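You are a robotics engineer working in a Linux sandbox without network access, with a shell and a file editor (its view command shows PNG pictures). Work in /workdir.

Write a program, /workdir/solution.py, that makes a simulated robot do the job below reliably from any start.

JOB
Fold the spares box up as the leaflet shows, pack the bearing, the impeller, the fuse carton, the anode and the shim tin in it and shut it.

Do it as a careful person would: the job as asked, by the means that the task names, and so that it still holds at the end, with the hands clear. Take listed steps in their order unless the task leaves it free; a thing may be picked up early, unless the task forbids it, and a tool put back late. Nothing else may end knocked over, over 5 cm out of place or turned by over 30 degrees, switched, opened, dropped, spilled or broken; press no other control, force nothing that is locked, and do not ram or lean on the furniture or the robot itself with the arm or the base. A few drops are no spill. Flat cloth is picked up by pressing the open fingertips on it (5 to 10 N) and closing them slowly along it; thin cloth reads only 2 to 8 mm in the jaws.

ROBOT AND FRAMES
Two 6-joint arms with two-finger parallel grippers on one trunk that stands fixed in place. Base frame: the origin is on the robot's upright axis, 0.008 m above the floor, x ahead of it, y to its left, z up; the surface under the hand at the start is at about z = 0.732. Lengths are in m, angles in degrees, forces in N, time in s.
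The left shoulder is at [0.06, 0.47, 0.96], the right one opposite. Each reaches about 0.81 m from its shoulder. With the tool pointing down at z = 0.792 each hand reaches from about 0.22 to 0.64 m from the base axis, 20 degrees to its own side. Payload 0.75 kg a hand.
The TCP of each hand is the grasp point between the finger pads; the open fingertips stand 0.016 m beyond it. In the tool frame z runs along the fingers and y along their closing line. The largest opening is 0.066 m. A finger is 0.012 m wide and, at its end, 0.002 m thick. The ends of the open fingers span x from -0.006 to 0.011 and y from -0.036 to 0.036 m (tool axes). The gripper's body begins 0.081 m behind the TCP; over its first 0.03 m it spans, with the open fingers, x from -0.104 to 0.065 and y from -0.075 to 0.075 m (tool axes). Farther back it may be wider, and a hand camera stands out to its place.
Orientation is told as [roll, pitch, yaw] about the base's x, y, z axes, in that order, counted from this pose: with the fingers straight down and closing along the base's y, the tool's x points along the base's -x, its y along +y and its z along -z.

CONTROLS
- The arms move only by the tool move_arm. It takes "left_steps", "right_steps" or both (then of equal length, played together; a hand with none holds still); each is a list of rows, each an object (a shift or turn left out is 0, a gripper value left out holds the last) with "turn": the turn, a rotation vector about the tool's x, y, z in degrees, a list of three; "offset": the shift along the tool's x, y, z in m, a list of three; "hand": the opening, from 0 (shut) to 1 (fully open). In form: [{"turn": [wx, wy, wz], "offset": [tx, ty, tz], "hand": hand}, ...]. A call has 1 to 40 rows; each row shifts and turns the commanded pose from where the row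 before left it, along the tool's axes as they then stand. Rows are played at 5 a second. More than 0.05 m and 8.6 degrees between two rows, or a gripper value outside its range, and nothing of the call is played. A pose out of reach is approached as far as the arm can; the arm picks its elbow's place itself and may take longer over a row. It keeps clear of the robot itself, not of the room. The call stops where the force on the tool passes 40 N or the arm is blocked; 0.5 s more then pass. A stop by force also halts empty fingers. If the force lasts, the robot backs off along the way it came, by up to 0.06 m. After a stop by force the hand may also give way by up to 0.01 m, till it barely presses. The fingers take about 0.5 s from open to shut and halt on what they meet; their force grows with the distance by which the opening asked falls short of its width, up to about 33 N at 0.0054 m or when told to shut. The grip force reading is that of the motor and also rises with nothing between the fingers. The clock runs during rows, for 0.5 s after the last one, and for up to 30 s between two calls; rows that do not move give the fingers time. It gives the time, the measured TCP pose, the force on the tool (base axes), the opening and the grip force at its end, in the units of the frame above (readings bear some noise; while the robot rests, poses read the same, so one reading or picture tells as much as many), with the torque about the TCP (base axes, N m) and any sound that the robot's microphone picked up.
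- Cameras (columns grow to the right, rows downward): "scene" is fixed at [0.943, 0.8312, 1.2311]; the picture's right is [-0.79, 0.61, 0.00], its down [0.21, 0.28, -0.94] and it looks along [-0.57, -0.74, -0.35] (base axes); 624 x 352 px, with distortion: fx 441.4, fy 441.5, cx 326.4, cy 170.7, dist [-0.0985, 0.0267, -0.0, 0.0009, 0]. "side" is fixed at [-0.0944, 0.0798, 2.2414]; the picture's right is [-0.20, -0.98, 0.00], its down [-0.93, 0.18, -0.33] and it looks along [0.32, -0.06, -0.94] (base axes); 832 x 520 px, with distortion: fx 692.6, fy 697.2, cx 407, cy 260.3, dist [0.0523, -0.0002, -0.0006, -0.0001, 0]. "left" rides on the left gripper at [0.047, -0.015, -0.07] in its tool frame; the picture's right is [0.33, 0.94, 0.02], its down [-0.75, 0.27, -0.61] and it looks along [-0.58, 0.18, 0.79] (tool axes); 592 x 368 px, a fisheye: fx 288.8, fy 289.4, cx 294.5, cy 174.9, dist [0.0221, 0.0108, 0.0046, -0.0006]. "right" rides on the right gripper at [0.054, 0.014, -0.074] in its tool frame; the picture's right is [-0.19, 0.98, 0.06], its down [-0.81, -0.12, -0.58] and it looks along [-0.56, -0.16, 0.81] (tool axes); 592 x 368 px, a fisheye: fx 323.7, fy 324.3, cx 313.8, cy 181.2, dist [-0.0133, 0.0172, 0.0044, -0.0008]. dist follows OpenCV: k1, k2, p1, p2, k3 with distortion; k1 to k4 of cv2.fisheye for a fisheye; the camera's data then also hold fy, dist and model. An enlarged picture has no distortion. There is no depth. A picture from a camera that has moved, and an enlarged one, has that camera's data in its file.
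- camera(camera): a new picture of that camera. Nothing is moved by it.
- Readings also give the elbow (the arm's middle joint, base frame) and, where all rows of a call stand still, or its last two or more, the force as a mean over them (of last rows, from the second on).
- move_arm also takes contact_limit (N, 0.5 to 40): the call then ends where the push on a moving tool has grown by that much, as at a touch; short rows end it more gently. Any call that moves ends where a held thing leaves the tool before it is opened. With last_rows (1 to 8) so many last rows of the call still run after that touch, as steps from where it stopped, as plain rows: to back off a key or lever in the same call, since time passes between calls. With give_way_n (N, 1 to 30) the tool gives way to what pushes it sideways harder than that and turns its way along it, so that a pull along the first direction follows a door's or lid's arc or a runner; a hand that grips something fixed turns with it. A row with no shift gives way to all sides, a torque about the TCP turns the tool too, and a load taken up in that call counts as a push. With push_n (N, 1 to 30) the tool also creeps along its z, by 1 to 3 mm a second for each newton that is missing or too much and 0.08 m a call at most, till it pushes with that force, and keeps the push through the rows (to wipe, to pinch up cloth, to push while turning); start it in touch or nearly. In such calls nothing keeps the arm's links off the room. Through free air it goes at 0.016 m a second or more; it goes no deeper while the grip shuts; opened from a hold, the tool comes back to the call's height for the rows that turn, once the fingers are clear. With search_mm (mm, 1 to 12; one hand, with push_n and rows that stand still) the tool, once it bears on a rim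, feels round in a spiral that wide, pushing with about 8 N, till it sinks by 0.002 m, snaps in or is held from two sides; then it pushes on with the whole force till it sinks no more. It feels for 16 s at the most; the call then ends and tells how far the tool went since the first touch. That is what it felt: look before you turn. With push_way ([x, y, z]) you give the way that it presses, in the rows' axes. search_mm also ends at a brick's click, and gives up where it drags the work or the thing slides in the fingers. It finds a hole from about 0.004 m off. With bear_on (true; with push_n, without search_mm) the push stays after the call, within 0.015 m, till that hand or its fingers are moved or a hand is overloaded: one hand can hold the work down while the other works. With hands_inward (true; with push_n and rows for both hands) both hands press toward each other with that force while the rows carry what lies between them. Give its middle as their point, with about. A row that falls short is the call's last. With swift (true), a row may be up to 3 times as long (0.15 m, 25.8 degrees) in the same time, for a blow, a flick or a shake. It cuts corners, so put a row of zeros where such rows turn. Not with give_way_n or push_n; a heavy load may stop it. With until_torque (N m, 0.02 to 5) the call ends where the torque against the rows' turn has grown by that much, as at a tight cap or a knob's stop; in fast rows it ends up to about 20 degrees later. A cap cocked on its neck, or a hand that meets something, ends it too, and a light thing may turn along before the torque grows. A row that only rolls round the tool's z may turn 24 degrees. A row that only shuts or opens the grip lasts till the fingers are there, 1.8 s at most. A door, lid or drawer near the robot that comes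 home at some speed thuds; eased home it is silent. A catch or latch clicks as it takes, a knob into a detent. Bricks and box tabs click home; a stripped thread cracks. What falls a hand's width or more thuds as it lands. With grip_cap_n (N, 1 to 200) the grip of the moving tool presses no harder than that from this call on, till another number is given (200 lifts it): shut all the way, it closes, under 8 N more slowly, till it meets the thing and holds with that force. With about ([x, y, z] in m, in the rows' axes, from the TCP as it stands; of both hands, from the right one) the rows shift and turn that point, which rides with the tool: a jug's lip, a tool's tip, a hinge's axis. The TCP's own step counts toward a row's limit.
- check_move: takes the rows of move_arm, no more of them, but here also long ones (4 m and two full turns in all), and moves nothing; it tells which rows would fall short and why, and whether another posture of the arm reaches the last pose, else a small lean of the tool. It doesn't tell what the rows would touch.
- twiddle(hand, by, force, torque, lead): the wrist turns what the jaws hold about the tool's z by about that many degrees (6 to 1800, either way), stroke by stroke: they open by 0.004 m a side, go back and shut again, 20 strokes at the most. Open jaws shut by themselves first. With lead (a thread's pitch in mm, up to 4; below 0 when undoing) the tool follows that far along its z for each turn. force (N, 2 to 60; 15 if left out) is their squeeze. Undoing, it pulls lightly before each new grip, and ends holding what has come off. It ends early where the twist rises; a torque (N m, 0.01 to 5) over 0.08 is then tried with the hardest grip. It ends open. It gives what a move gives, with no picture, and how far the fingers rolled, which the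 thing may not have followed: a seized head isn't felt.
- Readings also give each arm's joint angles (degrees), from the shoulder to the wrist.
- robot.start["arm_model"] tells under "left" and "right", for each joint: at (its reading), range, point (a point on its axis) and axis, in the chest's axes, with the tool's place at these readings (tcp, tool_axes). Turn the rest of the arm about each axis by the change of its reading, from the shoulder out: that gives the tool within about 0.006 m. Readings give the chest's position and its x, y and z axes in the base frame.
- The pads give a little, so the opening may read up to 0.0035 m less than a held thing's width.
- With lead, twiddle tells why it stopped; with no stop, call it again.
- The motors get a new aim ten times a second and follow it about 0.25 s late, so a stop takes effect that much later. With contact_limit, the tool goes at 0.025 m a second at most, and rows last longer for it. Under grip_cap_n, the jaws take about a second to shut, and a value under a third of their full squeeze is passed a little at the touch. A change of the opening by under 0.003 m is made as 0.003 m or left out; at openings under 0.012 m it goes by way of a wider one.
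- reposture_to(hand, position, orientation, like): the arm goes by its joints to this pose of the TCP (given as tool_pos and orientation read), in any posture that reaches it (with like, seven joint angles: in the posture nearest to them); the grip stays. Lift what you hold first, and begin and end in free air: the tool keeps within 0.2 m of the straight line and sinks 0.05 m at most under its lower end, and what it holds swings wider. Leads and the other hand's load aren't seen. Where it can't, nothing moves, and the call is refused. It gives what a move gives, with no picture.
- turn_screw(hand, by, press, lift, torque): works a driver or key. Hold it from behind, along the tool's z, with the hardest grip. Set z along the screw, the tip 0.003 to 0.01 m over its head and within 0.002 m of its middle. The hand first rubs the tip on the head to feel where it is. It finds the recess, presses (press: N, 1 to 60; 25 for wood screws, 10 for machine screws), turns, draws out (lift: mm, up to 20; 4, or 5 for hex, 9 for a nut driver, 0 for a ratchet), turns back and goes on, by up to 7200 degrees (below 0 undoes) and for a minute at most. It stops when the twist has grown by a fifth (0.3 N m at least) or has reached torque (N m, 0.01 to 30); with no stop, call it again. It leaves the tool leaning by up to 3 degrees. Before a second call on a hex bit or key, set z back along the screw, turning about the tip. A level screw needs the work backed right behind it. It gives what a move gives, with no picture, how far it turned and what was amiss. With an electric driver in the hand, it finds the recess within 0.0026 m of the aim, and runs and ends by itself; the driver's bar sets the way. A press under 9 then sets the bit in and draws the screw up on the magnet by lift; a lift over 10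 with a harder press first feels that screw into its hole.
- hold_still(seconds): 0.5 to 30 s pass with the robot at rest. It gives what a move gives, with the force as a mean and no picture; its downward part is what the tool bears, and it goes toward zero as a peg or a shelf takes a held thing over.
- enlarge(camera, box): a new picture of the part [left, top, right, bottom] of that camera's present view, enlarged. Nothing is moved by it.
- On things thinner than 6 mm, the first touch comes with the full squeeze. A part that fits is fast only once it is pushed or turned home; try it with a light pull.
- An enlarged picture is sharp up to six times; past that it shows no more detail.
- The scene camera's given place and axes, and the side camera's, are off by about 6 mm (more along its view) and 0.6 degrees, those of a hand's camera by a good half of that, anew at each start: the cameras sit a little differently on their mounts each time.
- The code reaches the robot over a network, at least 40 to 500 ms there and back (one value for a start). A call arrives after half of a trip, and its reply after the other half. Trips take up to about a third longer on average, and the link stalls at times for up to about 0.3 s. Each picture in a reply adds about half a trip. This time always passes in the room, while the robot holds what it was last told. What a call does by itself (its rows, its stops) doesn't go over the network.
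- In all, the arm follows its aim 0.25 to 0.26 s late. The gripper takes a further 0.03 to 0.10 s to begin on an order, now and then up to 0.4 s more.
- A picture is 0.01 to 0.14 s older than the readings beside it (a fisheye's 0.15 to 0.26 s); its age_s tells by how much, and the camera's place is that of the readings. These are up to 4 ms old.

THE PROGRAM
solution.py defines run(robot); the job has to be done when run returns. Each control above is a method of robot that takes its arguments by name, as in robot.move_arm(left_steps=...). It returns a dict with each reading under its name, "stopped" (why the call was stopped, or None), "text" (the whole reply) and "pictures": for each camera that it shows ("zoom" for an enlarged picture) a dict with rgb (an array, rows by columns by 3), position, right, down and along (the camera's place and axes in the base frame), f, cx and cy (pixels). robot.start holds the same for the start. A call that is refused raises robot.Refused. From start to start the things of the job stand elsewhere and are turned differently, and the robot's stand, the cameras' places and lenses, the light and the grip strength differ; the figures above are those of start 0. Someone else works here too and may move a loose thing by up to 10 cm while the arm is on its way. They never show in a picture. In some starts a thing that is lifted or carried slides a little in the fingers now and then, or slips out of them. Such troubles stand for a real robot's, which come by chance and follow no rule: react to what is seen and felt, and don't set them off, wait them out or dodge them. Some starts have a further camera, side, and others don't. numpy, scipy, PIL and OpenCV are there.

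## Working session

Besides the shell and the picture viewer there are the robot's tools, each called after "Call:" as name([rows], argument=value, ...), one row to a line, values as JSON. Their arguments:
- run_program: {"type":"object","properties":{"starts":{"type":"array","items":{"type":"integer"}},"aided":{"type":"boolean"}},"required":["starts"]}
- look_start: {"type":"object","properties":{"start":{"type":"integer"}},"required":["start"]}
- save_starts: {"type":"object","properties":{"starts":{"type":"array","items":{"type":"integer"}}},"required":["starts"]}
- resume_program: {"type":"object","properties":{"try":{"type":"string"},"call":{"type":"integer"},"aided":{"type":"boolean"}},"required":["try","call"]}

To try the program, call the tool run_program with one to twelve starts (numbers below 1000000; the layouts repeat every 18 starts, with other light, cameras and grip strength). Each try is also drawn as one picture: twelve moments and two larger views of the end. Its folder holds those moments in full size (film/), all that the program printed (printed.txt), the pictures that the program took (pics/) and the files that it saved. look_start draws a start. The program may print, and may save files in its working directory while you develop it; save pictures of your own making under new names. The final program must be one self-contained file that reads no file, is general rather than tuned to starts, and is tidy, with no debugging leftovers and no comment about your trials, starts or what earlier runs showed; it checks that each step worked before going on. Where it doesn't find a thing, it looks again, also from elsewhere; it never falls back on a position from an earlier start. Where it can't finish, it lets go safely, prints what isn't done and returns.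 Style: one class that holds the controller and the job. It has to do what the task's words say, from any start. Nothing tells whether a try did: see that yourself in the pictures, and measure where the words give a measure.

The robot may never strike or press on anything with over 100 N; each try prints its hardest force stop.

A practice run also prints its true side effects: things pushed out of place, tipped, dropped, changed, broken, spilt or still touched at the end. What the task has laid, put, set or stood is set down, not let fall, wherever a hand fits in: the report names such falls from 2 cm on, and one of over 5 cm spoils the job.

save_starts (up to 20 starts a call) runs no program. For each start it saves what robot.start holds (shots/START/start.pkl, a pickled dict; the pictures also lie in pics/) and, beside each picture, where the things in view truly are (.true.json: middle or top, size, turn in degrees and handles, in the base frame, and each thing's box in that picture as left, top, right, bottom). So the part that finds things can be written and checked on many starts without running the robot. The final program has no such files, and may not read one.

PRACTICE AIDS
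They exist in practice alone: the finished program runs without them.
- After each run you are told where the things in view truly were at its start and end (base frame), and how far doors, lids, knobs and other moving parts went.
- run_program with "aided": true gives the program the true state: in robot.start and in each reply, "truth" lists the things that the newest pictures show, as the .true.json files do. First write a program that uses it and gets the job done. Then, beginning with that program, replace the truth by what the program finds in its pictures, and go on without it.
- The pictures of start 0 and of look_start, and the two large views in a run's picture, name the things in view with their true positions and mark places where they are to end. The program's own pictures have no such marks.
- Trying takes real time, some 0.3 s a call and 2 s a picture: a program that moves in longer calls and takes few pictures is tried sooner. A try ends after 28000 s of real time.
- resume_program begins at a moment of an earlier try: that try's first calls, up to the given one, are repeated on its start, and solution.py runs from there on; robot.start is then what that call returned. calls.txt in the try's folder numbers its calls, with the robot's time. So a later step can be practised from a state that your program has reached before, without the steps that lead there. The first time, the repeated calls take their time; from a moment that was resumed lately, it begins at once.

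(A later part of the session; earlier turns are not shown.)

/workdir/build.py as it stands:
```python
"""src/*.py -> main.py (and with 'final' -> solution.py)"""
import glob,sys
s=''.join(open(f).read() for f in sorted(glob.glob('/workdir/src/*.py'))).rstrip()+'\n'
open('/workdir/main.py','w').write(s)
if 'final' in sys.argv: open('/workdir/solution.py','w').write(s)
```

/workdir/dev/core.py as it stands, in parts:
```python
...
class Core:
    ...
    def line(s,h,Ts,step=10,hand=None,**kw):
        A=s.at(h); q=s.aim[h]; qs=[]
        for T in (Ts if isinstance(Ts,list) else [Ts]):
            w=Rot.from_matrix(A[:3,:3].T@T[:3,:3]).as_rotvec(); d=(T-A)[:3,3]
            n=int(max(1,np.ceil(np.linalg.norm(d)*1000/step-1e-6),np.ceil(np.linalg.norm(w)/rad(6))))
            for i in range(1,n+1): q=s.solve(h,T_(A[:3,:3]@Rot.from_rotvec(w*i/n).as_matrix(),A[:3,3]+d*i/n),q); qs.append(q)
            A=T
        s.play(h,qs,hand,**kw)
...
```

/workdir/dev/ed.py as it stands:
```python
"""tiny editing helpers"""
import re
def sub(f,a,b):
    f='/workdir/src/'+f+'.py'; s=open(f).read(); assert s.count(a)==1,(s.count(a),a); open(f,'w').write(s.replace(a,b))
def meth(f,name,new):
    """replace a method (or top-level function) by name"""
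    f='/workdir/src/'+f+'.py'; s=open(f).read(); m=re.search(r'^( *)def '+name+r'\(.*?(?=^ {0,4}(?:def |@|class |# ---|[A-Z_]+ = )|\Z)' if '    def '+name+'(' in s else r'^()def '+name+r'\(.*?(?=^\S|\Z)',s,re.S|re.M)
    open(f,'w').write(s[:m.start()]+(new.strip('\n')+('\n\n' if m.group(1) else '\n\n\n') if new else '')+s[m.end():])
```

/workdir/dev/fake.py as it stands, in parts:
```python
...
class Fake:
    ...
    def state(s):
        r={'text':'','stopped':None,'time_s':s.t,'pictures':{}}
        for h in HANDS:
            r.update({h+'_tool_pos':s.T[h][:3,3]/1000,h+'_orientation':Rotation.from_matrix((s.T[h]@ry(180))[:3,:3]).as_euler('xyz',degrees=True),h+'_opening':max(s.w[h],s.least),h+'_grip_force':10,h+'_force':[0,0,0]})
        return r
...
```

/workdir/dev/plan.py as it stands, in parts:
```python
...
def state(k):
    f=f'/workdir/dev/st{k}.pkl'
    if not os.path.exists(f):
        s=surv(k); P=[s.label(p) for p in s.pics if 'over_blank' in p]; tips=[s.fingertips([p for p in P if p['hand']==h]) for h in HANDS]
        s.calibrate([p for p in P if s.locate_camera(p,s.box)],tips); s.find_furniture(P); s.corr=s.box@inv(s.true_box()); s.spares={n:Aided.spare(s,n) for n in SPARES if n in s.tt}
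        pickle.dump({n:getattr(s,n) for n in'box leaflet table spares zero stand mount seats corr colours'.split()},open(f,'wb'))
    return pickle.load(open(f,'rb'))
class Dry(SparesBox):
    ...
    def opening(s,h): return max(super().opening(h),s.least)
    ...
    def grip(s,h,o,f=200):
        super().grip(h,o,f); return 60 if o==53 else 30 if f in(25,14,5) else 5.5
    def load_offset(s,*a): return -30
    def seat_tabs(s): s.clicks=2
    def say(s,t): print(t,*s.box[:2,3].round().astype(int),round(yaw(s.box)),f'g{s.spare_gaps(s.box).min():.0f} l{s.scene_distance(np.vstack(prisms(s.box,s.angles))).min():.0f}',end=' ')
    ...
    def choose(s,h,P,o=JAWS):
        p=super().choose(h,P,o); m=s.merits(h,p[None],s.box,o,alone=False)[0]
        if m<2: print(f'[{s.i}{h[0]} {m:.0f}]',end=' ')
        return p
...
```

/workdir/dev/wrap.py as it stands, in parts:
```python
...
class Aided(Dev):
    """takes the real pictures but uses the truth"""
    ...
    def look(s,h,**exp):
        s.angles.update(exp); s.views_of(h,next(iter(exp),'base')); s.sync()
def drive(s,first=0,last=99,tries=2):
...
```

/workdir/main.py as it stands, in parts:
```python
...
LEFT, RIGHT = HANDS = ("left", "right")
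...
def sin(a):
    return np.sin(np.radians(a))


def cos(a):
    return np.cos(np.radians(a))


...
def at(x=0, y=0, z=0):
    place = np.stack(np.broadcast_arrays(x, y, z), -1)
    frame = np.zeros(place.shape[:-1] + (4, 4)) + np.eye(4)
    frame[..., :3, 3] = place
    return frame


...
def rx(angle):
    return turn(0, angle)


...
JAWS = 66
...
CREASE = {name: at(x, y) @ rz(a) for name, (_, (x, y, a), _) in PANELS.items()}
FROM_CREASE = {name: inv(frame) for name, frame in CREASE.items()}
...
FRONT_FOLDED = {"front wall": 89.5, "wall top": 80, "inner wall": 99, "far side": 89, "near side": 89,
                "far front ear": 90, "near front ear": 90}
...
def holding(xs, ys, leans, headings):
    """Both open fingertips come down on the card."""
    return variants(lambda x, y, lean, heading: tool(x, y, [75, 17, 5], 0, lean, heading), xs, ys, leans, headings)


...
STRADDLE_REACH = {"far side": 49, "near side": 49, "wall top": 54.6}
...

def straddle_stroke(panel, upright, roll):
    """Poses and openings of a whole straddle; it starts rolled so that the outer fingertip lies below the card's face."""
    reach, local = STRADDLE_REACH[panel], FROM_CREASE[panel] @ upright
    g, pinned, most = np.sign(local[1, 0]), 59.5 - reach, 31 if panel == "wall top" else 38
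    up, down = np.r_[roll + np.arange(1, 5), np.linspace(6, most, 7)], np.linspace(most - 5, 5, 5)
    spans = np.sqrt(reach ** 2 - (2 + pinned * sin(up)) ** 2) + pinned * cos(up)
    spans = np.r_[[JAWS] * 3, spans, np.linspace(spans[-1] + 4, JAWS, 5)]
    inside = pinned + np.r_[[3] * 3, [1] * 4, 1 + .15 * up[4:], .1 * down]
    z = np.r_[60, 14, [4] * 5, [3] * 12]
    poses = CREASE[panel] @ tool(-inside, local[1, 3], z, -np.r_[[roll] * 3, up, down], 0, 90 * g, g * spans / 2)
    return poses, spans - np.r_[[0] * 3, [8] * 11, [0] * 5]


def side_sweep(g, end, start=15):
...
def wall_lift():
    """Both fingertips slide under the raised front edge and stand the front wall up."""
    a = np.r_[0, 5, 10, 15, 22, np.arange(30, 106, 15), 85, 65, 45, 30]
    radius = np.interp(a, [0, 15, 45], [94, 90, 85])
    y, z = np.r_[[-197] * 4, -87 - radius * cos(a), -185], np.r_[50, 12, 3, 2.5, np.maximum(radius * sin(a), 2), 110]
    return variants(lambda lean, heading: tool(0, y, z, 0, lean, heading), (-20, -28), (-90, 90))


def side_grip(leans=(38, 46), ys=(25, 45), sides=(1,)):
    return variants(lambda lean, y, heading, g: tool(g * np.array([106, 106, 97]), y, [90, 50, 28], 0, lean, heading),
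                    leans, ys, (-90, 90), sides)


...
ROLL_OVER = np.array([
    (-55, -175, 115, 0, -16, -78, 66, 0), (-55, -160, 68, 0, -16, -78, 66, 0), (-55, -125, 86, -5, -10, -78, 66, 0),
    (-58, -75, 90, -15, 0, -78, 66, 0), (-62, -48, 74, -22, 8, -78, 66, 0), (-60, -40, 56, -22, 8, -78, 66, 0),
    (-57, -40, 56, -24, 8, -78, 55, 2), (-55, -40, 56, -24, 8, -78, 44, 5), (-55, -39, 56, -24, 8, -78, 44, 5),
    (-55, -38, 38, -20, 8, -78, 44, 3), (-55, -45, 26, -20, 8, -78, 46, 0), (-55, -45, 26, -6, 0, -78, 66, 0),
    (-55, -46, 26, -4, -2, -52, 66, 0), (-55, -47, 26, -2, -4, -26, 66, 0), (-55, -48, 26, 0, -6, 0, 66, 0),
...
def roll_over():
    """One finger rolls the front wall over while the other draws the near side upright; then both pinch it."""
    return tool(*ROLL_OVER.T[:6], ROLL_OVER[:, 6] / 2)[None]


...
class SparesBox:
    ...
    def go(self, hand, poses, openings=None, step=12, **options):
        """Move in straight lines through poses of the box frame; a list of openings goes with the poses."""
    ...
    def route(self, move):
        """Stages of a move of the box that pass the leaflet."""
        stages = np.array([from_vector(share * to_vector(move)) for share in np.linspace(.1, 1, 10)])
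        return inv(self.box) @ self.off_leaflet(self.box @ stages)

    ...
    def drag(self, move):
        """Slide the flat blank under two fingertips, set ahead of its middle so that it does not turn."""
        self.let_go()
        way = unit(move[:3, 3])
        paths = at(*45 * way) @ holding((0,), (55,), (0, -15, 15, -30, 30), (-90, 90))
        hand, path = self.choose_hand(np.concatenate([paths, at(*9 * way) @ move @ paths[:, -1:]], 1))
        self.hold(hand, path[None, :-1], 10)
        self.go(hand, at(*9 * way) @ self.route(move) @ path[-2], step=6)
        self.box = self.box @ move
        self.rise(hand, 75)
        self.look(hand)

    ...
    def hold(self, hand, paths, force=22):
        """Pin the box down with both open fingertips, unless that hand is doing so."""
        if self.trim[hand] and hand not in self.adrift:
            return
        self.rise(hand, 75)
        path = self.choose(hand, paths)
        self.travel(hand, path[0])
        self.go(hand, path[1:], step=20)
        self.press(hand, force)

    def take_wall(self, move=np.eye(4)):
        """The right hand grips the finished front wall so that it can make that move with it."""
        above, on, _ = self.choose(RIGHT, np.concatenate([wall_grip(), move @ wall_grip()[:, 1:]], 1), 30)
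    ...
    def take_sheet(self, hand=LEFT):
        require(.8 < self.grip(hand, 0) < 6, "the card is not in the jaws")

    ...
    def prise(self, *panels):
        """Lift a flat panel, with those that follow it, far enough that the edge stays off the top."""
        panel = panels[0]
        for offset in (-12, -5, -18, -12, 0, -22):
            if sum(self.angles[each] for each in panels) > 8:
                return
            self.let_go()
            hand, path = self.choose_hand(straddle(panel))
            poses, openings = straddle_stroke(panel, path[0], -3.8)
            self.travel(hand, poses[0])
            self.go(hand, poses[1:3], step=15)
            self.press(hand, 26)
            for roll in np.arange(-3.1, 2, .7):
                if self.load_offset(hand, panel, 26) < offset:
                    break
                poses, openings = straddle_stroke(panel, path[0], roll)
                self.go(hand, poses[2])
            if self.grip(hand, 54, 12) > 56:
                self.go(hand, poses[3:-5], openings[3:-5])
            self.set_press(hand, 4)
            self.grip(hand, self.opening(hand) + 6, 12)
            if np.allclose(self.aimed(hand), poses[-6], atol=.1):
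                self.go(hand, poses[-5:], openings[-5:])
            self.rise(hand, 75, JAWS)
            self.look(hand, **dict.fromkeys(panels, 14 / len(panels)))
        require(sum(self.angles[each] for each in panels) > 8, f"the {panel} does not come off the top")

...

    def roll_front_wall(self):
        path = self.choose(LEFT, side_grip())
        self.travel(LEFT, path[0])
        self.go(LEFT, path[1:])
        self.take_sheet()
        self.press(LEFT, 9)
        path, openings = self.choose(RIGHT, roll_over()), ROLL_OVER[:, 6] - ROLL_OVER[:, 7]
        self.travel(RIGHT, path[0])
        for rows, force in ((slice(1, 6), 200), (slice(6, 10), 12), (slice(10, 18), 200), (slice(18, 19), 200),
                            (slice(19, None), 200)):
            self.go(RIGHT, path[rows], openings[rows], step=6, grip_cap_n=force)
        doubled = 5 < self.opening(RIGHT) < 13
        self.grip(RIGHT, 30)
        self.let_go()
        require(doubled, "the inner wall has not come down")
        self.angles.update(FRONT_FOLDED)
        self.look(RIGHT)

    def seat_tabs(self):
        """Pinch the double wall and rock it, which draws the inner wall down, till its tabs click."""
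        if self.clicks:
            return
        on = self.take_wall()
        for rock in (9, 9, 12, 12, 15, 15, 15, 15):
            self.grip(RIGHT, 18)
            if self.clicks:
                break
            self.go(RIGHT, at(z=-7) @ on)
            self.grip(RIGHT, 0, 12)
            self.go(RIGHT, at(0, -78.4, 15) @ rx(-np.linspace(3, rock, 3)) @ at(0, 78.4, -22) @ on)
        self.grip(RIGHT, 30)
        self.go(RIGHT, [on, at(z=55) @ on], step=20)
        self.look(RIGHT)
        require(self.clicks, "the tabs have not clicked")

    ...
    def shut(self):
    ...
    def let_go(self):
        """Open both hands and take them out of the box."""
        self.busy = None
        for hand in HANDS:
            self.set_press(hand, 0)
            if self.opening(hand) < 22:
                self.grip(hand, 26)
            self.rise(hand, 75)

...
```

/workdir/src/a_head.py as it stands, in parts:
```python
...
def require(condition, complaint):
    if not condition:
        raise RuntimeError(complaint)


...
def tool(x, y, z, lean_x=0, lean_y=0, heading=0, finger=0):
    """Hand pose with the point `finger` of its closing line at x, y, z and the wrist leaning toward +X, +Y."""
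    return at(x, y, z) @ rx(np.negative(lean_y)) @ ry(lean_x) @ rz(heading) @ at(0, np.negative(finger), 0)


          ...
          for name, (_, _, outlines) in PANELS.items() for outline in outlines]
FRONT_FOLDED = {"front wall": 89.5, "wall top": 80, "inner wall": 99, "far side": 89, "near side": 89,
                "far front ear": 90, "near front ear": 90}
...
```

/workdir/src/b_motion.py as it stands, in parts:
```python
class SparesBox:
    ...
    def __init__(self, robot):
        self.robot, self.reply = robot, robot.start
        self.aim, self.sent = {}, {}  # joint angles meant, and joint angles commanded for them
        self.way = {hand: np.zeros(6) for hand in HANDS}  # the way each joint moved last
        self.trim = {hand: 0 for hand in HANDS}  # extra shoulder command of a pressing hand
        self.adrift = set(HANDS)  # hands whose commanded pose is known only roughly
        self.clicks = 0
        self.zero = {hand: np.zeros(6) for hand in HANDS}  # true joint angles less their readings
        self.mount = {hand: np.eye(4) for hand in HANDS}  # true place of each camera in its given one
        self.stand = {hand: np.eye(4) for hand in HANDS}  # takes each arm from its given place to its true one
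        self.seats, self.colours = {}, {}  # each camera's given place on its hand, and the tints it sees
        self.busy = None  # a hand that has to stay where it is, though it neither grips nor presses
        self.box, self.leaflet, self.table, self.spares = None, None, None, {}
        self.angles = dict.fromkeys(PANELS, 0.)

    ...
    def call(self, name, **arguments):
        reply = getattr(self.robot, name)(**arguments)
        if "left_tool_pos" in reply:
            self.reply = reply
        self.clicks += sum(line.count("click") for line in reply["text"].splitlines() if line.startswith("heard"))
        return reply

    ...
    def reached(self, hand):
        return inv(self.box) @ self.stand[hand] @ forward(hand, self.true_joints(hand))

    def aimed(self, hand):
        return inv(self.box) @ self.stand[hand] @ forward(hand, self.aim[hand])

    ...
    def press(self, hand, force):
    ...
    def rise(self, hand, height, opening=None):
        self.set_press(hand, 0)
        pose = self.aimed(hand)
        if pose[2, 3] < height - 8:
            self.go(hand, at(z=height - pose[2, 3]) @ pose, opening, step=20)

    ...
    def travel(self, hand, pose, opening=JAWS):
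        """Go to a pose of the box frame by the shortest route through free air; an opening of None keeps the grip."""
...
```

Call:
resume_program(try="063_start2", call=274, aided=true)

```text
start 2: the program ran to its end; ended at 803 s after 32 calls; force stops 0; side effects: none; picture: runs/065_start2/film.png
truly, at the start (base frame, m): spares box middle [0.394, -0.063, 0.74], turned 30.0 degrees; bearing middle [0.489, 0.363, 0.749], turned 147.0 degrees; spares box inside top [0.393, -0.061, 0.741], turned 30.0 degrees; impeller middle [0.22, 0.459, 0.749], turned 40.0 degrees; fuse carton middle [0.537, -0.313, 0.748], turned -31.0 degrees; anode middle [0.707, -0.218, 0.748], turned -60.0 degrees; shim tin middle [0.672, -0.361, 0.748], turned 136.0 degrees; spares box lid middle [0.291, 0.117, 0.74], turned to 0.0 degrees (shut 90.0, open 0.0); spares box left front ear middle [0.342, -0.216, 0.74], turned to -0.0 degrees (shut 90.0, open 0.0); spares box left side middle [0.289, -0.123, 0.74], turned to 0.0 degrees (shut 90.0, open 0.0); spares box left lid wing middle [0.193, 0.065, 0.74], turned to 0.0 degrees (shut 90.0, open 0.0); spares box lid flap middle [0.244, 0.201, 0.74], turned to 0.0 degrees (shut 90.0, open 0.0); spares box back wall middle [0.341, 0.03, 0.74], turned to -0.0 degrees (shut 90.0, open 0.0); spares box right lid wing middle [0.386, 0.175, 0.74], turned to 0.0 degrees (shut 90.0, open 0.0); spares box left back ear middle [0.236, -0.031, 0.74], turned to 0.0 degrees (shut 90.0, open 0.0); spares box front wall middle [0.446, -0.155, 0.74], turned to -0.0 degrees (shut 90.0, open 0.0)
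truly, at the end (base frame, m): spares box middle [0.389, -0.041, 0.74], turned 25.0 degrees; bearing middle [0.489, 0.363, 0.749], turned 147.0 degrees; spares box inside top [0.389, -0.039, 0.741], turned 25.0 degrees; impeller middle [0.22, 0.459, 0.749], turned 40.0 degrees; fuse carton middle [0.537, -0.313, 0.748], turned -31.0 degrees; anode middle [0.707, -0.218, 0.748], turned -60.0 degrees; shim tin middle [0.672, -0.361, 0.748], turned 136.0 degrees; spares box wall top middle [0.422, -0.112, 0.789], turned to 89.1 degrees (shut 90.0, open 0.0); spares box inner wall middle [0.42, -0.109, 0.765], turned to 90.1 degrees (shut 90.0, open 0.0); spares box front wall middle [0.423, -0.115, 0.764], turned to 89.4 degrees (shut 90.0, open 0.0); spares box right front ear middle [0.483, -0.084, 0.764], turned to 89.6 degrees (shut 90.0, open 0.0); spares box left front ear middle [0.36, -0.14, 0.765], turned to 89.6 degrees (shut 90.0, open 0.0); spares box right side middle [0.477, -0.001, 0.764], turned to 90.2 degrees (shut 90.0, open 0.0); spares box left side middle [0.301, -0.081, 0.764], turned to 89.2 degrees (shut 90.0, open 0.0); spares box back wall middle [0.345, 0.056, 0.74], turned to -0.0 degrees (shut 90.0, open 0.0); spares box right back ear middle [0.434, 0.096, 0.764], turned to -1.0 degrees (shut 90.0, open 0.0)
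truly, parts that move: spares box lid turns from 90 (shut) to 0 (open) degrees: 0 at the start, 0 to 0 on the way, 0 at the end; spares box left front ear turns from 90 (shut) to 0 (open) degrees: -0 at the start, -0 to 107 on the way, 89.6 at the end; spares box left side turns from 90 (shut) to 0 (open) degrees: 0 at the start, 0 to 91.6 on the way, 89.2 at the end; spares box left lid wing turns from 90 (shut) to 0 (open) degrees: 0 at the start, 0 to 0 on the way, 0 at the end; spares box lid flap turns from 90 (shut) to 0 (open) degrees: 0 at the start, 0 to 0 on the way, 0 at the end; spares box back wall turns from 90 (shut) to 0 (open) degrees: -0 at the start, -0 to -0 on the way, -0 at the end; spares box right lid wing turns from 90 (shut) to 0 (open) degrees: 0 at the start, 0 to 0 on the way, 0 at the end; spares box left back ear turns from 90 (shut) to 0 (open) degrees: 0 at the start, -11.1 to 0 on the way, -11.1 at the end
pinched 90.4 70.7 109.4 w8.5 N30 z19 c0
7 90.3 71.2 108.9 w8.9 N8 z19 c0
rock7 90.5 79.6 100.8 w11.1 N6 z14 c2
rock-5 89.6 79.6 100.8 w9.2 N5 z13 c2
rock7 90.5 79.6 100.8 w11.5 N7 z11 c2
rock0 89.6 79.6 100.7 w9.2 N6 z11 c2
open 89.5 79.5 99.5 w30.3 N0 z11 c2
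off 89.5 79.5 99.5 w30.3 N0 z75 c2
p15 89.9 83.0 96.1 w65.9 N0 z49 c2
p28 90.1 89.1 90.1 w65.1 N0 z48 c2
off 89.4 89.1 90.1 w65.9 N0 z90 c2
```

```bash
cd /workdir && for k in 5 2 3 9 14; do echo "== $k"; dev/lg 63 $k 0 9999 'r raise_front_wall \[|FAIL 5' | cut -c1-110; done; dev/lg 63 5 0 9999 'fold_ear' | cut -c1-110; dev/lg 63 14 0 9999 'fold_side \[|carry|drag' | cut -c1-110
```

```text
== 5
271 r raise_front_wall [0 -122 75] w40 N0 P29 wt8 iw-2
272 r raise_front_wall [2 -184 108] w40 N0 P-4
FAIL 5 the front wall has not stayed up
312 r raise_front_wall [1 -123 76] w41 N0 P28 iw3 wt26 fw59
313 r raise_front_wall [1 -183 109] w41 N0 P-2 iw1 wt21 fw40
== 2
267 r raise_front_wall [1 -125 77] w39 N0 P25 iw3 wt17 fw59
268 r raise_front_wall [0 -187 110] w39 N0 P2 wt14 fw42
== 3
255 r raise_front_wall [2 -118 79] w40 N0 P-3 iw5 wt21 fw63
256 r raise_front_wall [2 -185 111] w40 N0 P-1 iw3 wt16 fw41
== 9
283 r raise_front_wall [-3 -122 76] w42 N0 P31 iw3 wt21 fw59
284 r raise_front_wall [-1 -183 111] w42 N0 P2 wt18 fw42
== 14
462 r raise_front_wall [0 -130 71] w39 N0 P27 iw3 wt22 fw55
463 r raise_front_wall [1 -185 110] w39 N0 P-0 wt19 fw40
182 l fold_ear/hold [-1 50 6] w66 N0 P1
186 r fold_front_ear/fold_ear [28 -101 76] w66 N0 P1 ffe63 fs74
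188 r fold_front_ear/fold_ear [95 -42 24] w9 N21 P3 ffe172 fs88
189 r fold_ear/grip [95 -41 24] w9 N21 P2
190 r fold_ear/grip [95 -39 23] w14 N0 P2 ffe169 fs84
191 r fold_front_ear/fold_ear [92 -97 75] w54 N0 P-2 ffe97 fs75
212 l fold_ear/hold [0 50 7] w66 N0 P2
216 r fold_front_ear/fold_ear [-29 -101 81] w66 N0 P2 nfe63 ns76 @1,-6,-2,-1
218 r fold_front_ear/fold_ear [-94 -41 23] w8 N16 P3 nfe172 ns89
219 r fold_ear/grip [-94 -41 23] w8 N17 P3
220 r fold_ear/grip [-95 -40 23] w14 N0 P2 nfe169 ns84
221 r fold_front_ear/fold_ear [-92 -98 75] w54 N0 P-3 nfe103 ns77
185 r drag/hold [-41 74 5] w64 N0 P-2
188 r make_room/drag [-60 81 3] w64 N0 P8 @-15,7,-3,-0
189 r drag/rise [-50 78 75] w64 N0 P-0 @-1,2,-3,-0
311 r fold_side [42 -36 37] w65 N2 P9 fs119 @1,-3,-3,-1
312 r fold_side [38 -36 22] w64 N1 P12 fs137 ffe-5 fbe-5
314 r fold_side [82 -37 71] w64 N0 P-0 fs77 ffe-1 fbe-1
324 r make_room/carry [97 44 30] w64 N0 P1
326 r make_room/carry [107 61 29] w2 N27 P1 fs89 @20,9,-3,7
327 r carry/grip [96 43 27] w50 N0 P-1 fs78 @4,1,-3,0
357 r fold_side [-40 -59 30] w65 N2 P-7 ns123 @8,-4,-3,1
358 r fold_side [-29 -59 21] w66 N4 P18 nfe-22 ns146 nbe-22
360 r fold_side [-82 -58 70] w64 N0 P0 nfe-22 ns83 nbe-22
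369 r make_room/carry [97 43 28] w64 N0 P1
371 r make_room/carry [91 58 28] w2 N27 P0 fs90 @-4,21,-2,-3
372 r carry/grip [97 45 28] w50 N0 P0 fs78 @4,2,-3,0
```

```bash
cd /workdir/dev
cat > /tmp/e1.py <<'EOF'
import sys; sys.path.insert(0,'/workdir/dev')
from ed import *
meth('a_strokes','straddle_stroke','''
def straddle_stroke(panel, upright, roll):
    """Poses and openings of a whole straddle; it starts rolled so that the outer fingertip lies below the card's face."""
    reach, local = STRADDLE_REACH[panel], FROM_CREASE[panel] @ upright
    g, pinned = np.sign(local[1, 0]), 59.5 - reach
    up, down = np.r_[roll + np.arange(4), np.linspace(5, 37, 7)], np.linspace(32, 5, 5)
    spans = np.sqrt(reach ** 2 - (2 + pinned * sin(up)) ** 2) + pinned * cos(up)
    spans = np.r_[[JAWS] * 3, spans, np.linspace(spans[-1] + 4, JAWS, 5)]
    inside = pinned + np.r_[[3] * 3, 4, 3, 2, 1, 1 + .15 * up[4:], .1 * down]
    z = np.r_[60, 14, [4] * 5, [3] * 12]
    poses = CREASE[panel] @ tool(-inside, local[1, 3], z, -np.r_[[roll] * 3, up, down], 0, 90 * g, g * spans / 2)
    return poses, spans - np.r_[[0] * 3, 5, [8] * 10, [0] * 5]
''')
sub('e_job','''            if self.grip(hand, 54, 12) > 56:
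                self.go(hand, poses[3:-5], openings[3:-5])
''','''            self.go(hand, poses[3], openings[3], grip_cap_n=12)
            if self.grip(hand, openings[3], 12) > 56:
                self.go(hand, poses[4:-5], openings[4:-5])
''')
sub('e_job','for offset in (-12, -5, -18, -12, 0, -22):','for offset in (-5, 15, -5, 15, 30, -20):')
sub('a_strokes','[[-197] * 4, -87 - radius','[[-203] * 4, -86 - radius')
sub('e_job','''        self.go(hand, path[1:], step=20)
        self.press(hand, force)
''','''        self.go(hand, path[1:], step=20)
        landed = self.reached(hand)
        self.press(hand, force)
        self.box = self.box @ at(*.8 * (self.reached(hand) - landed)[:2, 3])
''')
sub('e_job','self.go(hand, at(*9 * way) @ self.route(move) @ path[-2], step=6)','self.go(hand, at(*9 * way) @ self.route(move) @ self.aimed(hand), step=6)')
meth('e_job','roll_front_wall','''
    def roll_front_wall(self):
        path = self.choose(LEFT, side_grip())
        self.travel(LEFT, path[0])
        self.go(LEFT, path[1:])
        self.take_sheet()
        self.press(LEFT, 9)
        path, openings = self.choose(RIGHT, roll_over()), ROLL_OVER[:, 6] - ROLL_OVER[:, 7]
        self.travel(RIGHT, path[0])
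        for rows, force in ((slice(1, 6), 200), (slice(6, 10), 12), (slice(10, 16), 200)):
            self.go(RIGHT, path[rows], openings[rows], step=6, grip_cap_n=force)
        latched = any(self.latch_tabs(path[16:], openings[16:]) for _ in range(3))
        self.go(RIGHT, path[14], JAWS, grip_cap_n=200)
        self.let_go()
        require(latched, "the inner wall has not stayed down")
        self.angles.update(FRONT_FOLDED)
        self.look(RIGHT)

    def latch_tabs(self, path, openings):
        """Pinch the double wall, then rock it in a light grip so that the tabs drop; tells whether it stays shut."""
        for rows in (slice(0, 2), slice(2, 3), slice(3, None)):
            self.go(RIGHT, path[rows], openings[rows], step=6, grip_cap_n=200)
        self.grip(RIGHT, 0)
        self.grip(RIGHT, 0, 7)
        self.go(RIGHT, at(0, -78, 10) @ rx([-7, 5, -7, 0]) @ at(0, 78, -14) @ path[-1])
        self.grip(RIGHT, 30)
        return 6 < self.grip(RIGHT, 0, 5) < 13
''')
meth('e_job','seat_tabs','''
    def seat_tabs(self):
        self.let_go()
        self.hold(RIGHT, at(z=49) @ holding((0,), (-77,), (0, -12), (-90, 90)), 28)
        height = self.reached(RIGHT)[2, 3]
        self.rise(RIGHT, 90)
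        self.look(RIGHT)
        require(43 < height < 55, "the front wall was not pressed home")
''')
sub('a_head','"wall top": 80, "inner wall": 99','"wall top": 88, "inner wall": 91')
sub('e_job','''            if self.opening(hand) < 22:
                self.grip(hand, 26)''','''            if self.opening(hand) < 22 or self.reply[hand + "_grip_force"] > 2:
                self.grip(hand, self.opening(hand) + 24)''')
sub('b_motion','''        self.clicks = 0
''','')
sub('b_motion','''        self.clicks += sum(line.count("click") for line in reply["text"].splitlines() if line.startswith("heard"))
''','')
EOF
python3 /tmp/e1.py && sed -i 's/    def seat_tabs(s): s.clicks=2/    def latch_tabs(s,*a): super().latch_tabs(*a); return True/; s/return 60 if o==53/return 60 if 50<o<56/' plan.py && sed -i "s/h+'_grip_force':10/h+'_grip_force':0/" fake.py && cd .. && python3 build.py && cd dev && python3 plan.py 9 9 && cd .. && cat > solution.py <<'EOF'
import sys; sys.path.insert(0,'/workdir/dev')
from wrap import *
def run(robot): drive(Aided(robot))
EOF
cp solution.py dev/full.py
```

```text
9: 378 -106 20 g60 l3 1> 365 -121 20 g69 l17 2>> 361 -123 24 g67 l43 !! 7 t pressed home 8>> 367 -67 4 g34 l19 T341 cpu9
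```

Call:
run_program(starts=[1,6,9,14,15], aided=true)

```text
start 1: the program ran to its end; ended at 1053 s after 443 calls; force stops 0; side effects: none; picture: runs/066_start1/film.png
truly, at the start (base frame, m): spares box middle [0.324, -0.109, 0.738], turned 26.0 degrees; bearing middle [0.451, -0.32, 0.746], turned -23.0 degrees; spares box inside top [0.323, -0.107, 0.739], turned 26.0 degrees; impeller middle [0.601, -0.328, 0.747], turned 121.0 degrees; fuse carton middle [0.415, 0.225, 0.746], turned -125.0 degrees; anode middle [0.569, 0.244, 0.746], turned 123.0 degrees; shim tin middle [0.487, -0.412, 0.746], turned -52.0 degrees; spares box right back ear middle [0.387, 0.039, 0.738], turned to 0.0 degrees (shut 90.0, open 0.0); spares box right lid wing middle [0.333, 0.129, 0.738], turned to 0.0 degrees (shut 90.0, open 0.0); spares box back wall middle [0.278, -0.013, 0.738], turned to -0.0 degrees (shut 90.0, open 0.0); spares box lid middle [0.234, 0.078, 0.738], turned to -0.0 degrees (shut 90.0, open 0.0); spares box right side middle [0.433, -0.056, 0.738], turned to 0.0 degrees (shut 90.0, open 0.0); spares box lid flap middle [0.192, 0.165, 0.738], turned to 0.0 degrees (shut 90.0, open 0.0); spares box left lid wing middle [0.133, 0.032, 0.738], turned to 0.0 degrees (shut 90.0, open 0.0); spares box inner wall middle [0.394, -0.254, 0.738], turned to -0.0 degrees (shut 90.0, open 0.0); spares box left back ear middle [0.169, -0.066, 0.738], turned to 0.0 degrees (shut 90.0, open 0.0)
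truly, at the end (base frame, m): spares box middle [0.332, -0.102, 0.738], turned -4.0 degrees; bearing middle [0.451, -0.32, 0.746], turned -23.0 degrees; spares box inside top [0.332, -0.101, 0.739], turned -4.0 degrees; impeller middle [0.601, -0.328, 0.747], turned 121.0 degrees; fuse carton middle [0.453, 0.239, 0.746], turned -79.0 degrees; anode middle [0.569, 0.244, 0.746], turned 123.0 degrees; shim tin middle [0.487, -0.412, 0.746], turned -52.0 degrees; spares box wall top middle [0.326, -0.181, 0.787], turned to 88.0 degrees (shut 90.0, open 0.0); spares box left front ear middle [0.259, -0.175, 0.762], turned to 89.6 degrees (shut 90.0, open 0.0); spares box inner wall middle [0.326, -0.177, 0.763], turned to 91.2 degrees (shut 90.0, open 0.0); spares box front wall middle [0.326, -0.184, 0.762], turned to 89.4 degrees (shut 90.0, open 0.0); spares box left back ear middle [0.269, -0.022, 0.762], turned to 96.0 degrees (shut 90.0, open 0.0); spares box left side middle [0.236, -0.095, 0.762], turned to 90.4 degrees (shut 90.0, open 0.0); spares box right front ear middle [0.393, -0.186, 0.762], turned to 89.6 degrees (shut 90.0, open 0.0); spares box left lid wing middle [0.238, 0.116, 0.738], turned to 0.2 degrees (shut 90.0, open 0.0); spares box back wall middle [0.34, 0.004, 0.738], turned to -0.0 degrees (shut 90.0, open 0.0)
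truly, parts that move: spares box right back ear turns from 90 (shut) to 0 (open) degrees: 0 at the start, -6.8 to 172 on the way, 95.2 at the end; spares box right lid wing turns from 90 (shut) to 0 (open) degrees: 0 at the start, 0 to 0.2 on the way, 0.2 at the end; spares box back wall turns from 90 (shut) to 0 (open) degrees: -0 at the start, -3.6 to 0.3 on the way, -0 at the end; spares box lid turns from 90 (shut) to 0 (open) degrees: -0 at the start, -0.9 to 0.3 on the way, 0.3 at the end; spares box right side turns from 90 (shut) to 0 (open) degrees: 0 at the start, 0 to 137.9 on the way, 89.8 at the end; spares box lid flap turns from 90 (shut) to 0 (open) degrees: 0 at the start, 0 to 0 on the way, 0 at the end; spares box left lid wing turns from 90 (shut) to 0 (open) degrees: 0 at the start, 0 to 0.2 on the way, 0.2 at the end; spares box inner wall turns from 90 (shut) to 0 (open) degrees: -0 at the start, -0.4 to 110 on the way, 91.2 at the end
10 there is no room for the left hand
10 there is no room for the left hand

start 6: the program ran to its end; ended at 909 s after 358 calls; force stops 2, the hardest at 40 N; side effects: none; picture: runs/066_start6/film.png
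truly, at the start (base frame, m): spares box middle [0.365, -0.108, 0.75], turned 14.0 degrees; bearing middle [0.356, -0.343, 0.759], turned -179.0 degrees; spares box inside top [0.364, -0.106, 0.751], turned 14.0 degrees; impeller middle [0.464, 0.384, 0.759], turned -5.0 degrees; fuse carton middle [0.505, -0.292, 0.758], turned 50.0 degrees; anode middle [0.504, -0.368, 0.758], turned -78.0 degrees; shim tin middle [0.583, 0.241, 0.759], turned 171.0 degrees; spares box lid middle [0.315, 0.093, 0.75], turned to 0.0 degrees (shut 90.0, open 0.0); spares box back wall middle [0.339, -0.005, 0.75], turned to -0.0 degrees (shut 90.0, open 0.0); spares box right lid wing middle [0.422, 0.123, 0.75], turned to 0.0 degrees (shut 90.0, open 0.0); spares box lid flap middle [0.292, 0.187, 0.75], turned to 0.0 degrees (shut 90.0, open 0.0); spares box right back ear middle [0.457, 0.024, 0.75], turned to 0.0 degrees (shut 90.0, open 0.0); spares box left lid wing middle [0.207, 0.07, 0.75], turned to 0.0 degrees (shut 90.0, open 0.0); spares box left back ear middle [0.222, -0.034, 0.75], turned to 0.0 degrees (shut 90.0, open 0.0); spares box left side middle [0.247, -0.137, 0.75], turned to 0.0 degrees (shut 90.0, open 0.0); spares box left front ear middle [0.273, -0.241, 0.75], turned to -0.0 degrees (shut 90.0, open 0.0)
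truly, at the end (base frame, m): spares box middle [0.417, -0.085, 0.75], turned 55.0 degrees; bearing middle [0.356, -0.343, 0.759], turned -179.0 degrees; spares box inside top [0.415, -0.084, 0.752], turned 55.0 degrees; impeller middle [0.464, 0.384, 0.759], turned -5.0 degrees; fuse carton middle [0.506, -0.292, 0.758], turned 48.0 degrees; anode middle [0.504, -0.368, 0.758], turned -78.0 degrees; shim tin middle [0.583, 0.241, 0.759], turned 171.0 degrees; spares box right side middle [0.475, -0.002, 0.774], turned to 76.8 degrees (shut 90.0, open 0.0); spares box left front ear middle [0.435, -0.19, 0.782], turned to 95.9 degrees (shut 90.0, open 0.0); spares box right back ear middle [0.388, 0.059, 0.774], turned to -1.1 degrees (shut 90.0, open 0.0); spares box left side middle [0.358, -0.17, 0.774], turned to 73.6 degrees (shut 90.0, open 0.0); spares box right front ear middle [0.519, -0.067, 0.78], turned to 98.7 degrees (shut 90.0, open 0.0); spares box inner wall middle [0.511, -0.151, 0.813], turned to 12.7 degrees (shut 90.0, open 0.0); spares box wall top middle [0.514, -0.153, 0.786], turned to 46.1 degrees (shut 90.0, open 0.0); spares box front wall middle [0.499, -0.143, 0.766], turned to 40.9 degrees (shut 90.0, open 0.0); spares box back wall middle [0.329, -0.025, 0.75], turned to 0.0 degrees (shut 90.0, open 0.0)
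truly, parts that move: spares box lid turns from 90 (shut) to 0 (open) degrees: 0 at the start, -0.2 to 0 on the way, -0.1 at the end; spares box back wall turns from 90 (shut) to 0 (open) degrees: -0 at the start, -0.1 to 1.2 on the way, 0 at the end; spares box right lid wing turns from 90 (shut) to 0 (open) degrees: 0 at the start, 0 to 0.7 on the way, 0.7 at the end; spares box lid flap turns from 90 (shut) to 0 (open) degrees: 0 at the start, 0 to 0 on the way, 0 at the end; spares box right back ear turns from 90 (shut) to 0 (open) degrees: 0 at the start, -7.8 to 0.1 on the way, -1.1 at the end; spares box left lid wing turns from 90 (shut) to 0 (open) degrees: 0 at the start, 0 to 0 on the way, 0 at the end; spares box left back ear turns from 90 (shut) to 0 (open) degrees: 0 at the start, -39.9 to 0.4 on the way, -16.9 at the end; spares box left side turns from 90 (shut) to 0 (open) degrees: 0 at the start, 0 to 150 on the way, 73.6 at the end
6 stopped in row 4 (right hand): the force on the to
6 stopped in row 1 (right hand): the force on the to

start 9: the program ran to its end; ended at 885 s after 376 calls; force stops 0; side effects: none; picture: runs/066_start9/film.png
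truly, at the start (base frame, m): spares box middle [0.381, -0.103, 0.743], turned 21.0 degrees; bearing middle [0.384, -0.399, 0.752], turned 77.0 degrees; spares box inside top [0.38, -0.101, 0.744], turned 21.0 degrees; impeller middle [0.495, -0.364, 0.752], turned 123.0 degrees; fuse carton middle [0.675, -0.428, 0.751], turned -122.0 degrees; anode middle [0.54, 0.221, 0.751], turned 127.0 degrees; shim tin middle [0.339, 0.292, 0.752], turned -120.0 degrees; spares box lid middle [0.308, 0.091, 0.743], turned to 0.0 degrees (shut 90.0, open 0.0); spares box back wall middle [0.343, -0.003, 0.743], turned to -0.0 degrees (shut 90.0, open 0.0); spares box inner wall middle [0.438, -0.254, 0.743], turned to -0.0 degrees (shut 90.0, open 0.0); spares box right lid wing middle [0.411, 0.133, 0.743], turned to 0.0 degrees (shut 90.0, open 0.0); spares box wall top middle [0.428, -0.228, 0.743], turned to -0.0 degrees (shut 90.0, open 0.0); spares box left front ear middle [0.305, -0.246, 0.743], turned to -0.0 degrees (shut 90.0, open 0.0); spares box right back ear middle [0.457, 0.039, 0.743], turned to 0.0 degrees (shut 90.0, open 0.0); spares box front wall middle [0.418, -0.202, 0.743], turned to -0.0 degrees (shut 90.0, open 0.0); spares box lid flap middle [0.274, 0.182, 0.743], turned to 0.0 degrees (shut 90.0, open 0.0)
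truly, at the end (base frame, m): spares box middle [0.373, -0.074, 0.743], turned 5.0 degrees; bearing middle [0.384, -0.399, 0.752], turned 77.0 degrees; spares box inside top [0.373, -0.073, 0.745], turned 5.0 degrees; impeller middle [0.495, -0.364, 0.752], turned 123.0 degrees; fuse carton middle [0.675, -0.428, 0.751], turned -122.0 degrees; anode middle [0.54, 0.221, 0.751], turned 127.0 degrees; shim tin middle [0.339, 0.292, 0.752], turned -120.0 degrees; spares box wall top middle [0.381, -0.152, 0.792], turned to 87.9 degrees (shut 90.0, open 0.0); spares box left front ear middle [0.313, -0.159, 0.768], turned to 89.6 degrees (shut 90.0, open 0.0); spares box front wall middle [0.381, -0.156, 0.768], turned to 89.4 degrees (shut 90.0, open 0.0); spares box inner wall middle [0.38, -0.149, 0.768], turned to 91.2 degrees (shut 90.0, open 0.0); spares box left back ear middle [0.297, -0.008, 0.768], turned to 101.4 degrees (shut 90.0, open 0.0); spares box left side middle [0.277, -0.083, 0.768], turned to 89.6 degrees (shut 90.0, open 0.0); spares box right front ear middle [0.447, -0.146, 0.767], turned to 89.6 degrees (shut 90.0, open 0.0); spares box left lid wing middle [0.243, 0.125, 0.743], turned to 0.0 degrees (shut 90.0, open 0.0); spares box back wall middle [0.363, 0.032, 0.743], turned to -0.1 degrees (shut 90.0, open 0.0)
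truly, parts that move: spares box lid turns from 90 (shut) to 0 (open) degrees: 0 at the start, -1.1 to 0.2 on the way, 0 at the end; spares box back wall turns from 90 (shut) to 0 (open) degrees: -0 at the start, -3.9 to 0.2 on the way, -0.1 at the end; spares box inner wall turns from 90 (shut) to 0 (open) degrees: -0 at the start, -1.5 to 110.2 on the way, 91.2 at the end; spares box right lid wing turns from 90 (shut) to 0 (open) degrees: 0 at the start, 0 to 0.1 on the way, 0.1 at the end; spares box wall top turns from 90 (shut) to 0 (open) degrees: -0 at the start, -0 to 97.2 on the way, 87.9 at the end; spares box left front ear turns from 90 (shut) to 0 (open) degrees: -0 at the start, -13.5 to 172 on the way, 89.6 at the end; spares box right back ear turns from 90 (shut) to 0 (open) degrees: 0 at the start, -7.9 to 172 on the way, 101.5 at the end; spares box front wall turns from 90 (shut) to 0 (open) degrees: -0 at the start, -0.1 to 91.4 on the way, 89.4 at the end
10 there is no room for the left hand
10 there is no room for the left hand

start 14: the program ran to its end; ended at 1100 s after 414 calls; force stops 0; side effects: none; picture: runs/066_start14/film.png
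truly, at the start (base frame, m): spares box middle [0.351, -0.215, 0.739], turned 31.0 degrees; bearing middle [0.356, 0.142, 0.748], turned 124.0 degrees; spares box inside top [0.35, -0.213, 0.74], turned 31.0 degrees; impeller middle [0.533, -0.561, 0.748], turned 11.0 degrees; fuse carton middle [0.428, -0.506, 0.747], turned -129.0 degrees; anode middle [0.505, -0.468, 0.747], turned -39.0 degrees; shim tin middle [0.299, 0.193, 0.748], turned -72.0 degrees; spares box lid middle [0.245, -0.037, 0.739], turned to -0.0 degrees (shut 90.0, open 0.0); spares box right lid wing middle [0.339, 0.023, 0.739], turned to 0.0 degrees (shut 90.0, open 0.0); spares box lid flap middle [0.196, 0.046, 0.739], turned to 0.0 degrees (shut 90.0, open 0.0); spares box back wall middle [0.297, -0.123, 0.739], turned to -0.0 degrees (shut 90.0, open 0.0); spares box right back ear middle [0.401, -0.062, 0.739], turned to 0.0 degrees (shut 90.0, open 0.0); spares box left lid wing middle [0.148, -0.091, 0.739], turned to 0.0 degrees (shut 90.0, open 0.0); spares box left back ear middle [0.193, -0.186, 0.739], turned to 0.0 degrees (shut 90.0, open 0.0); spares box right side middle [0.455, -0.153, 0.739], turned to 0.0 degrees (shut 90.0, open 0.0); spares box left front ear middle [0.302, -0.369, 0.739], turned to -0.0 degrees (shut 90.0, open 0.0)
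truly, at the end (base frame, m): spares box middle [0.4, 0.047, 0.739], turned -16.0 degrees; bearing middle [0.591, 0.303, 0.748], turned 133.0 degrees; spares box inside top [0.4, 0.049, 0.74], turned -16.0 degrees; impeller middle [0.533, -0.561, 0.748], turned 11.0 degrees; fuse carton middle [0.428, -0.506, 0.747], turned -129.0 degrees; anode middle [0.505, -0.468, 0.747], turned -39.0 degrees; shim tin middle [0.292, 0.305, 0.748], turned 3.0 degrees; spares box wall top middle [0.379, -0.028, 0.788], turned to 86.6 degrees (shut 90.0, open 0.0); spares box left front ear middle [0.314, -0.01, 0.763], turned to 89.9 degrees (shut 90.0, open 0.0); spares box front wall middle [0.378, -0.032, 0.764], turned to 89.4 degrees (shut 90.0, open 0.0); spares box inner wall middle [0.38, -0.025, 0.764], turned to 92.6 degrees (shut 90.0, open 0.0); spares box left side middle [0.307, 0.073, 0.764], turned to 90.5 degrees (shut 90.0, open 0.0); spares box right front ear middle [0.444, -0.046, 0.763], turned to 89.9 degrees (shut 90.0, open 0.0); spares box left back ear middle [0.353, 0.138, 0.763], turned to 97.4 degrees (shut 90.0, open 0.0); spares box right side middle [0.493, 0.021, 0.764], turned to 90.5 degrees (shut 90.0, open 0.0); spares box back wall middle [0.428, 0.147, 0.751], turned to 29.6 degrees (shut 90.0, open 0.0)
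truly, parts that move: spares box lid turns from 90 (shut) to 0 (open) degrees: -0 at the start, -1.1 to 12.7 on the way, -0.9 at the end; spares box right lid wing turns from 90 (shut) to 0 (open) degrees: 0 at the start, 0 to 0.1 on the way, 0.1 at the end; spares box lid flap turns from 90 (shut) to 0 (open) degrees: 0 at the start, -12.1 to 9 on the way, -0.7 at the end; spares box back wall turns from 90 (shut) to 0 (open) degrees: -0 at the start, -4 to 42.9 on the way, 29.6 at the end; spares box right back ear turns from 90 (shut) to 0 (open) degrees: 0 at the start, -9.6 to 172 on the way, 97.2 at the end; spares box left lid wing turns from 90 (shut) to 0 (open) degrees: 0 at the start, 0 to 0.1 on the way, 0.1 at the end; spares box left back ear turns from 90 (shut) to 0 (open) degrees: 0 at the start, -47.4 to 172 on the way, 97.4 at the end; spares box right side turns from 90 (shut) to 0 (open) degrees: 0 at the start, -0.1 to 139.2 on the way, 90.5 at the end
11 there is no room for the left hand
11 there is no room for the left hand

start 15: the program ran to its end; ended at 206 s after 76 calls; force stops 0; side effects: none; picture: runs/066_start15/film.png
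truly, at the start (base frame, m): spares box middle [0.429, -0.098, 0.737], turned 5.0 degrees; bearing middle [0.593, 0.248, 0.746], turned -52.0 degrees; spares box inside top [0.429, -0.096, 0.738], turned 5.0 degrees; impeller middle [0.462, -0.418, 0.746], turned -2.0 degrees; fuse carton middle [0.596, -0.444, 0.745], turned 59.0 degrees; anode middle [0.416, 0.316, 0.745], turned -91.0 degrees; shim tin middle [0.77, -0.365, 0.745], turned 4.0 degrees; spares box left back ear middle [0.299, -0.003, 0.737], turned to 0.0 degrees (shut 90.0, open 0.0); spares box back wall middle [0.42, 0.008, 0.737], turned to -0.0 degrees (shut 90.0, open 0.0); spares box left lid wing middle [0.3, 0.102, 0.737], turned to 0.0 degrees (shut 90.0, open 0.0); spares box lid middle [0.411, 0.109, 0.737], turned to 0.0 degrees (shut 90.0, open 0.0); spares box left side middle [0.308, -0.109, 0.737], turned to 0.0 degrees (shut 90.0, open 0.0); spares box lid flap middle [0.402, 0.205, 0.737], turned to 0.0 degrees (shut 90.0, open 0.0); spares box left front ear middle [0.318, -0.216, 0.737], turned to -0.0 degrees (shut 90.0, open 0.0); spares box right lid wing middle [0.521, 0.122, 0.737], turned to 0.0 degrees (shut 90.0, open 0.0); spares box right back ear middle [0.54, 0.018, 0.737], turned to 0.0 degrees (shut 90.0, open 0.0)
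truly, at the end (base frame, m): spares box middle [0.429, -0.098, 0.737], turned 5.0 degrees; bearing middle [0.593, 0.248, 0.746], turned -52.0 degrees; spares box inside top [0.429, -0.096, 0.738], turned 5.0 degrees; impeller middle [0.462, -0.418, 0.746], turned -2.0 degrees; fuse carton middle [0.596, -0.444, 0.745], turned 59.0 degrees; anode middle [0.416, 0.316, 0.745], turned -91.0 degrees; shim tin middle [0.77, -0.365, 0.745], turned 4.0 degrees; spares box left side middle [0.308, -0.109, 0.737], turned to 0.0 degrees (shut 90.0, open 0.0); spares box left front ear middle [0.318, -0.216, 0.737], turned to -0.0 degrees (shut 90.0, open 0.0); spares box front wall middle [0.439, -0.204, 0.737], turned to -0.0 degrees (shut 90.0, open 0.0); spares box wall top middle [0.441, -0.232, 0.737], turned to -0.0 degrees (shut 90.0, open 0.0); spares box left back ear middle [0.299, -0.003, 0.737], turned to 0.0 degrees (shut 90.0, open 0.0); spares box inner wall middle [0.443, -0.259, 0.737], turned to -0.0 degrees (shut 90.0, open 0.0); spares box back wall middle [0.42, 0.008, 0.737], turned to -0.0 degrees (shut 90.0, open 0.0); spares box right side middle [0.55, -0.087, 0.737], turned to 0.0 degrees (shut 90.0, open 0.0); spares box right front ear middle [0.559, -0.194, 0.737], turned to -0.0 degrees (shut 90.0, open 0.0)
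truly, parts that move: spares box left back ear turns from 90 (shut) to 0 (open) degrees: 0 at the start, 0 to 0 on the way, 0 at the end; spares box back wall turns from 90 (shut) to 0 (open) degrees: -0 at the start, -0 to -0 on the way, -0 at the end; spares box left lid wing turns from 90 (shut) to 0 (open) degrees: 0 at the start, 0 to 0 on the way, 0 at the end; spares box lid turns from 90 (shut) to 0 (open) degrees: 0 at the start, 0 to 0 on the way, 0 at the end; spares box left side turns from 90 (shut) to 0 (open) degrees: 0 at the start, 0 to 0 on the way, 0 at the end; spares box lid flap turns from 90 (shut) to 0 (open) degrees: 0 at the start, 0 to 0 on the way, 0 at the end; spares box left front ear turns from 90 (shut) to 0 (open) degrees: -0 at the start, -0 to -0 on the way, -0 at the end; spares box right lid wing turns from 90 (shut) to 0 (open) degrees: 0 at the start, 0 to 0 on the way, 0 at the end
1 there is no room for the right hand
1 there is no room for the right hand
```

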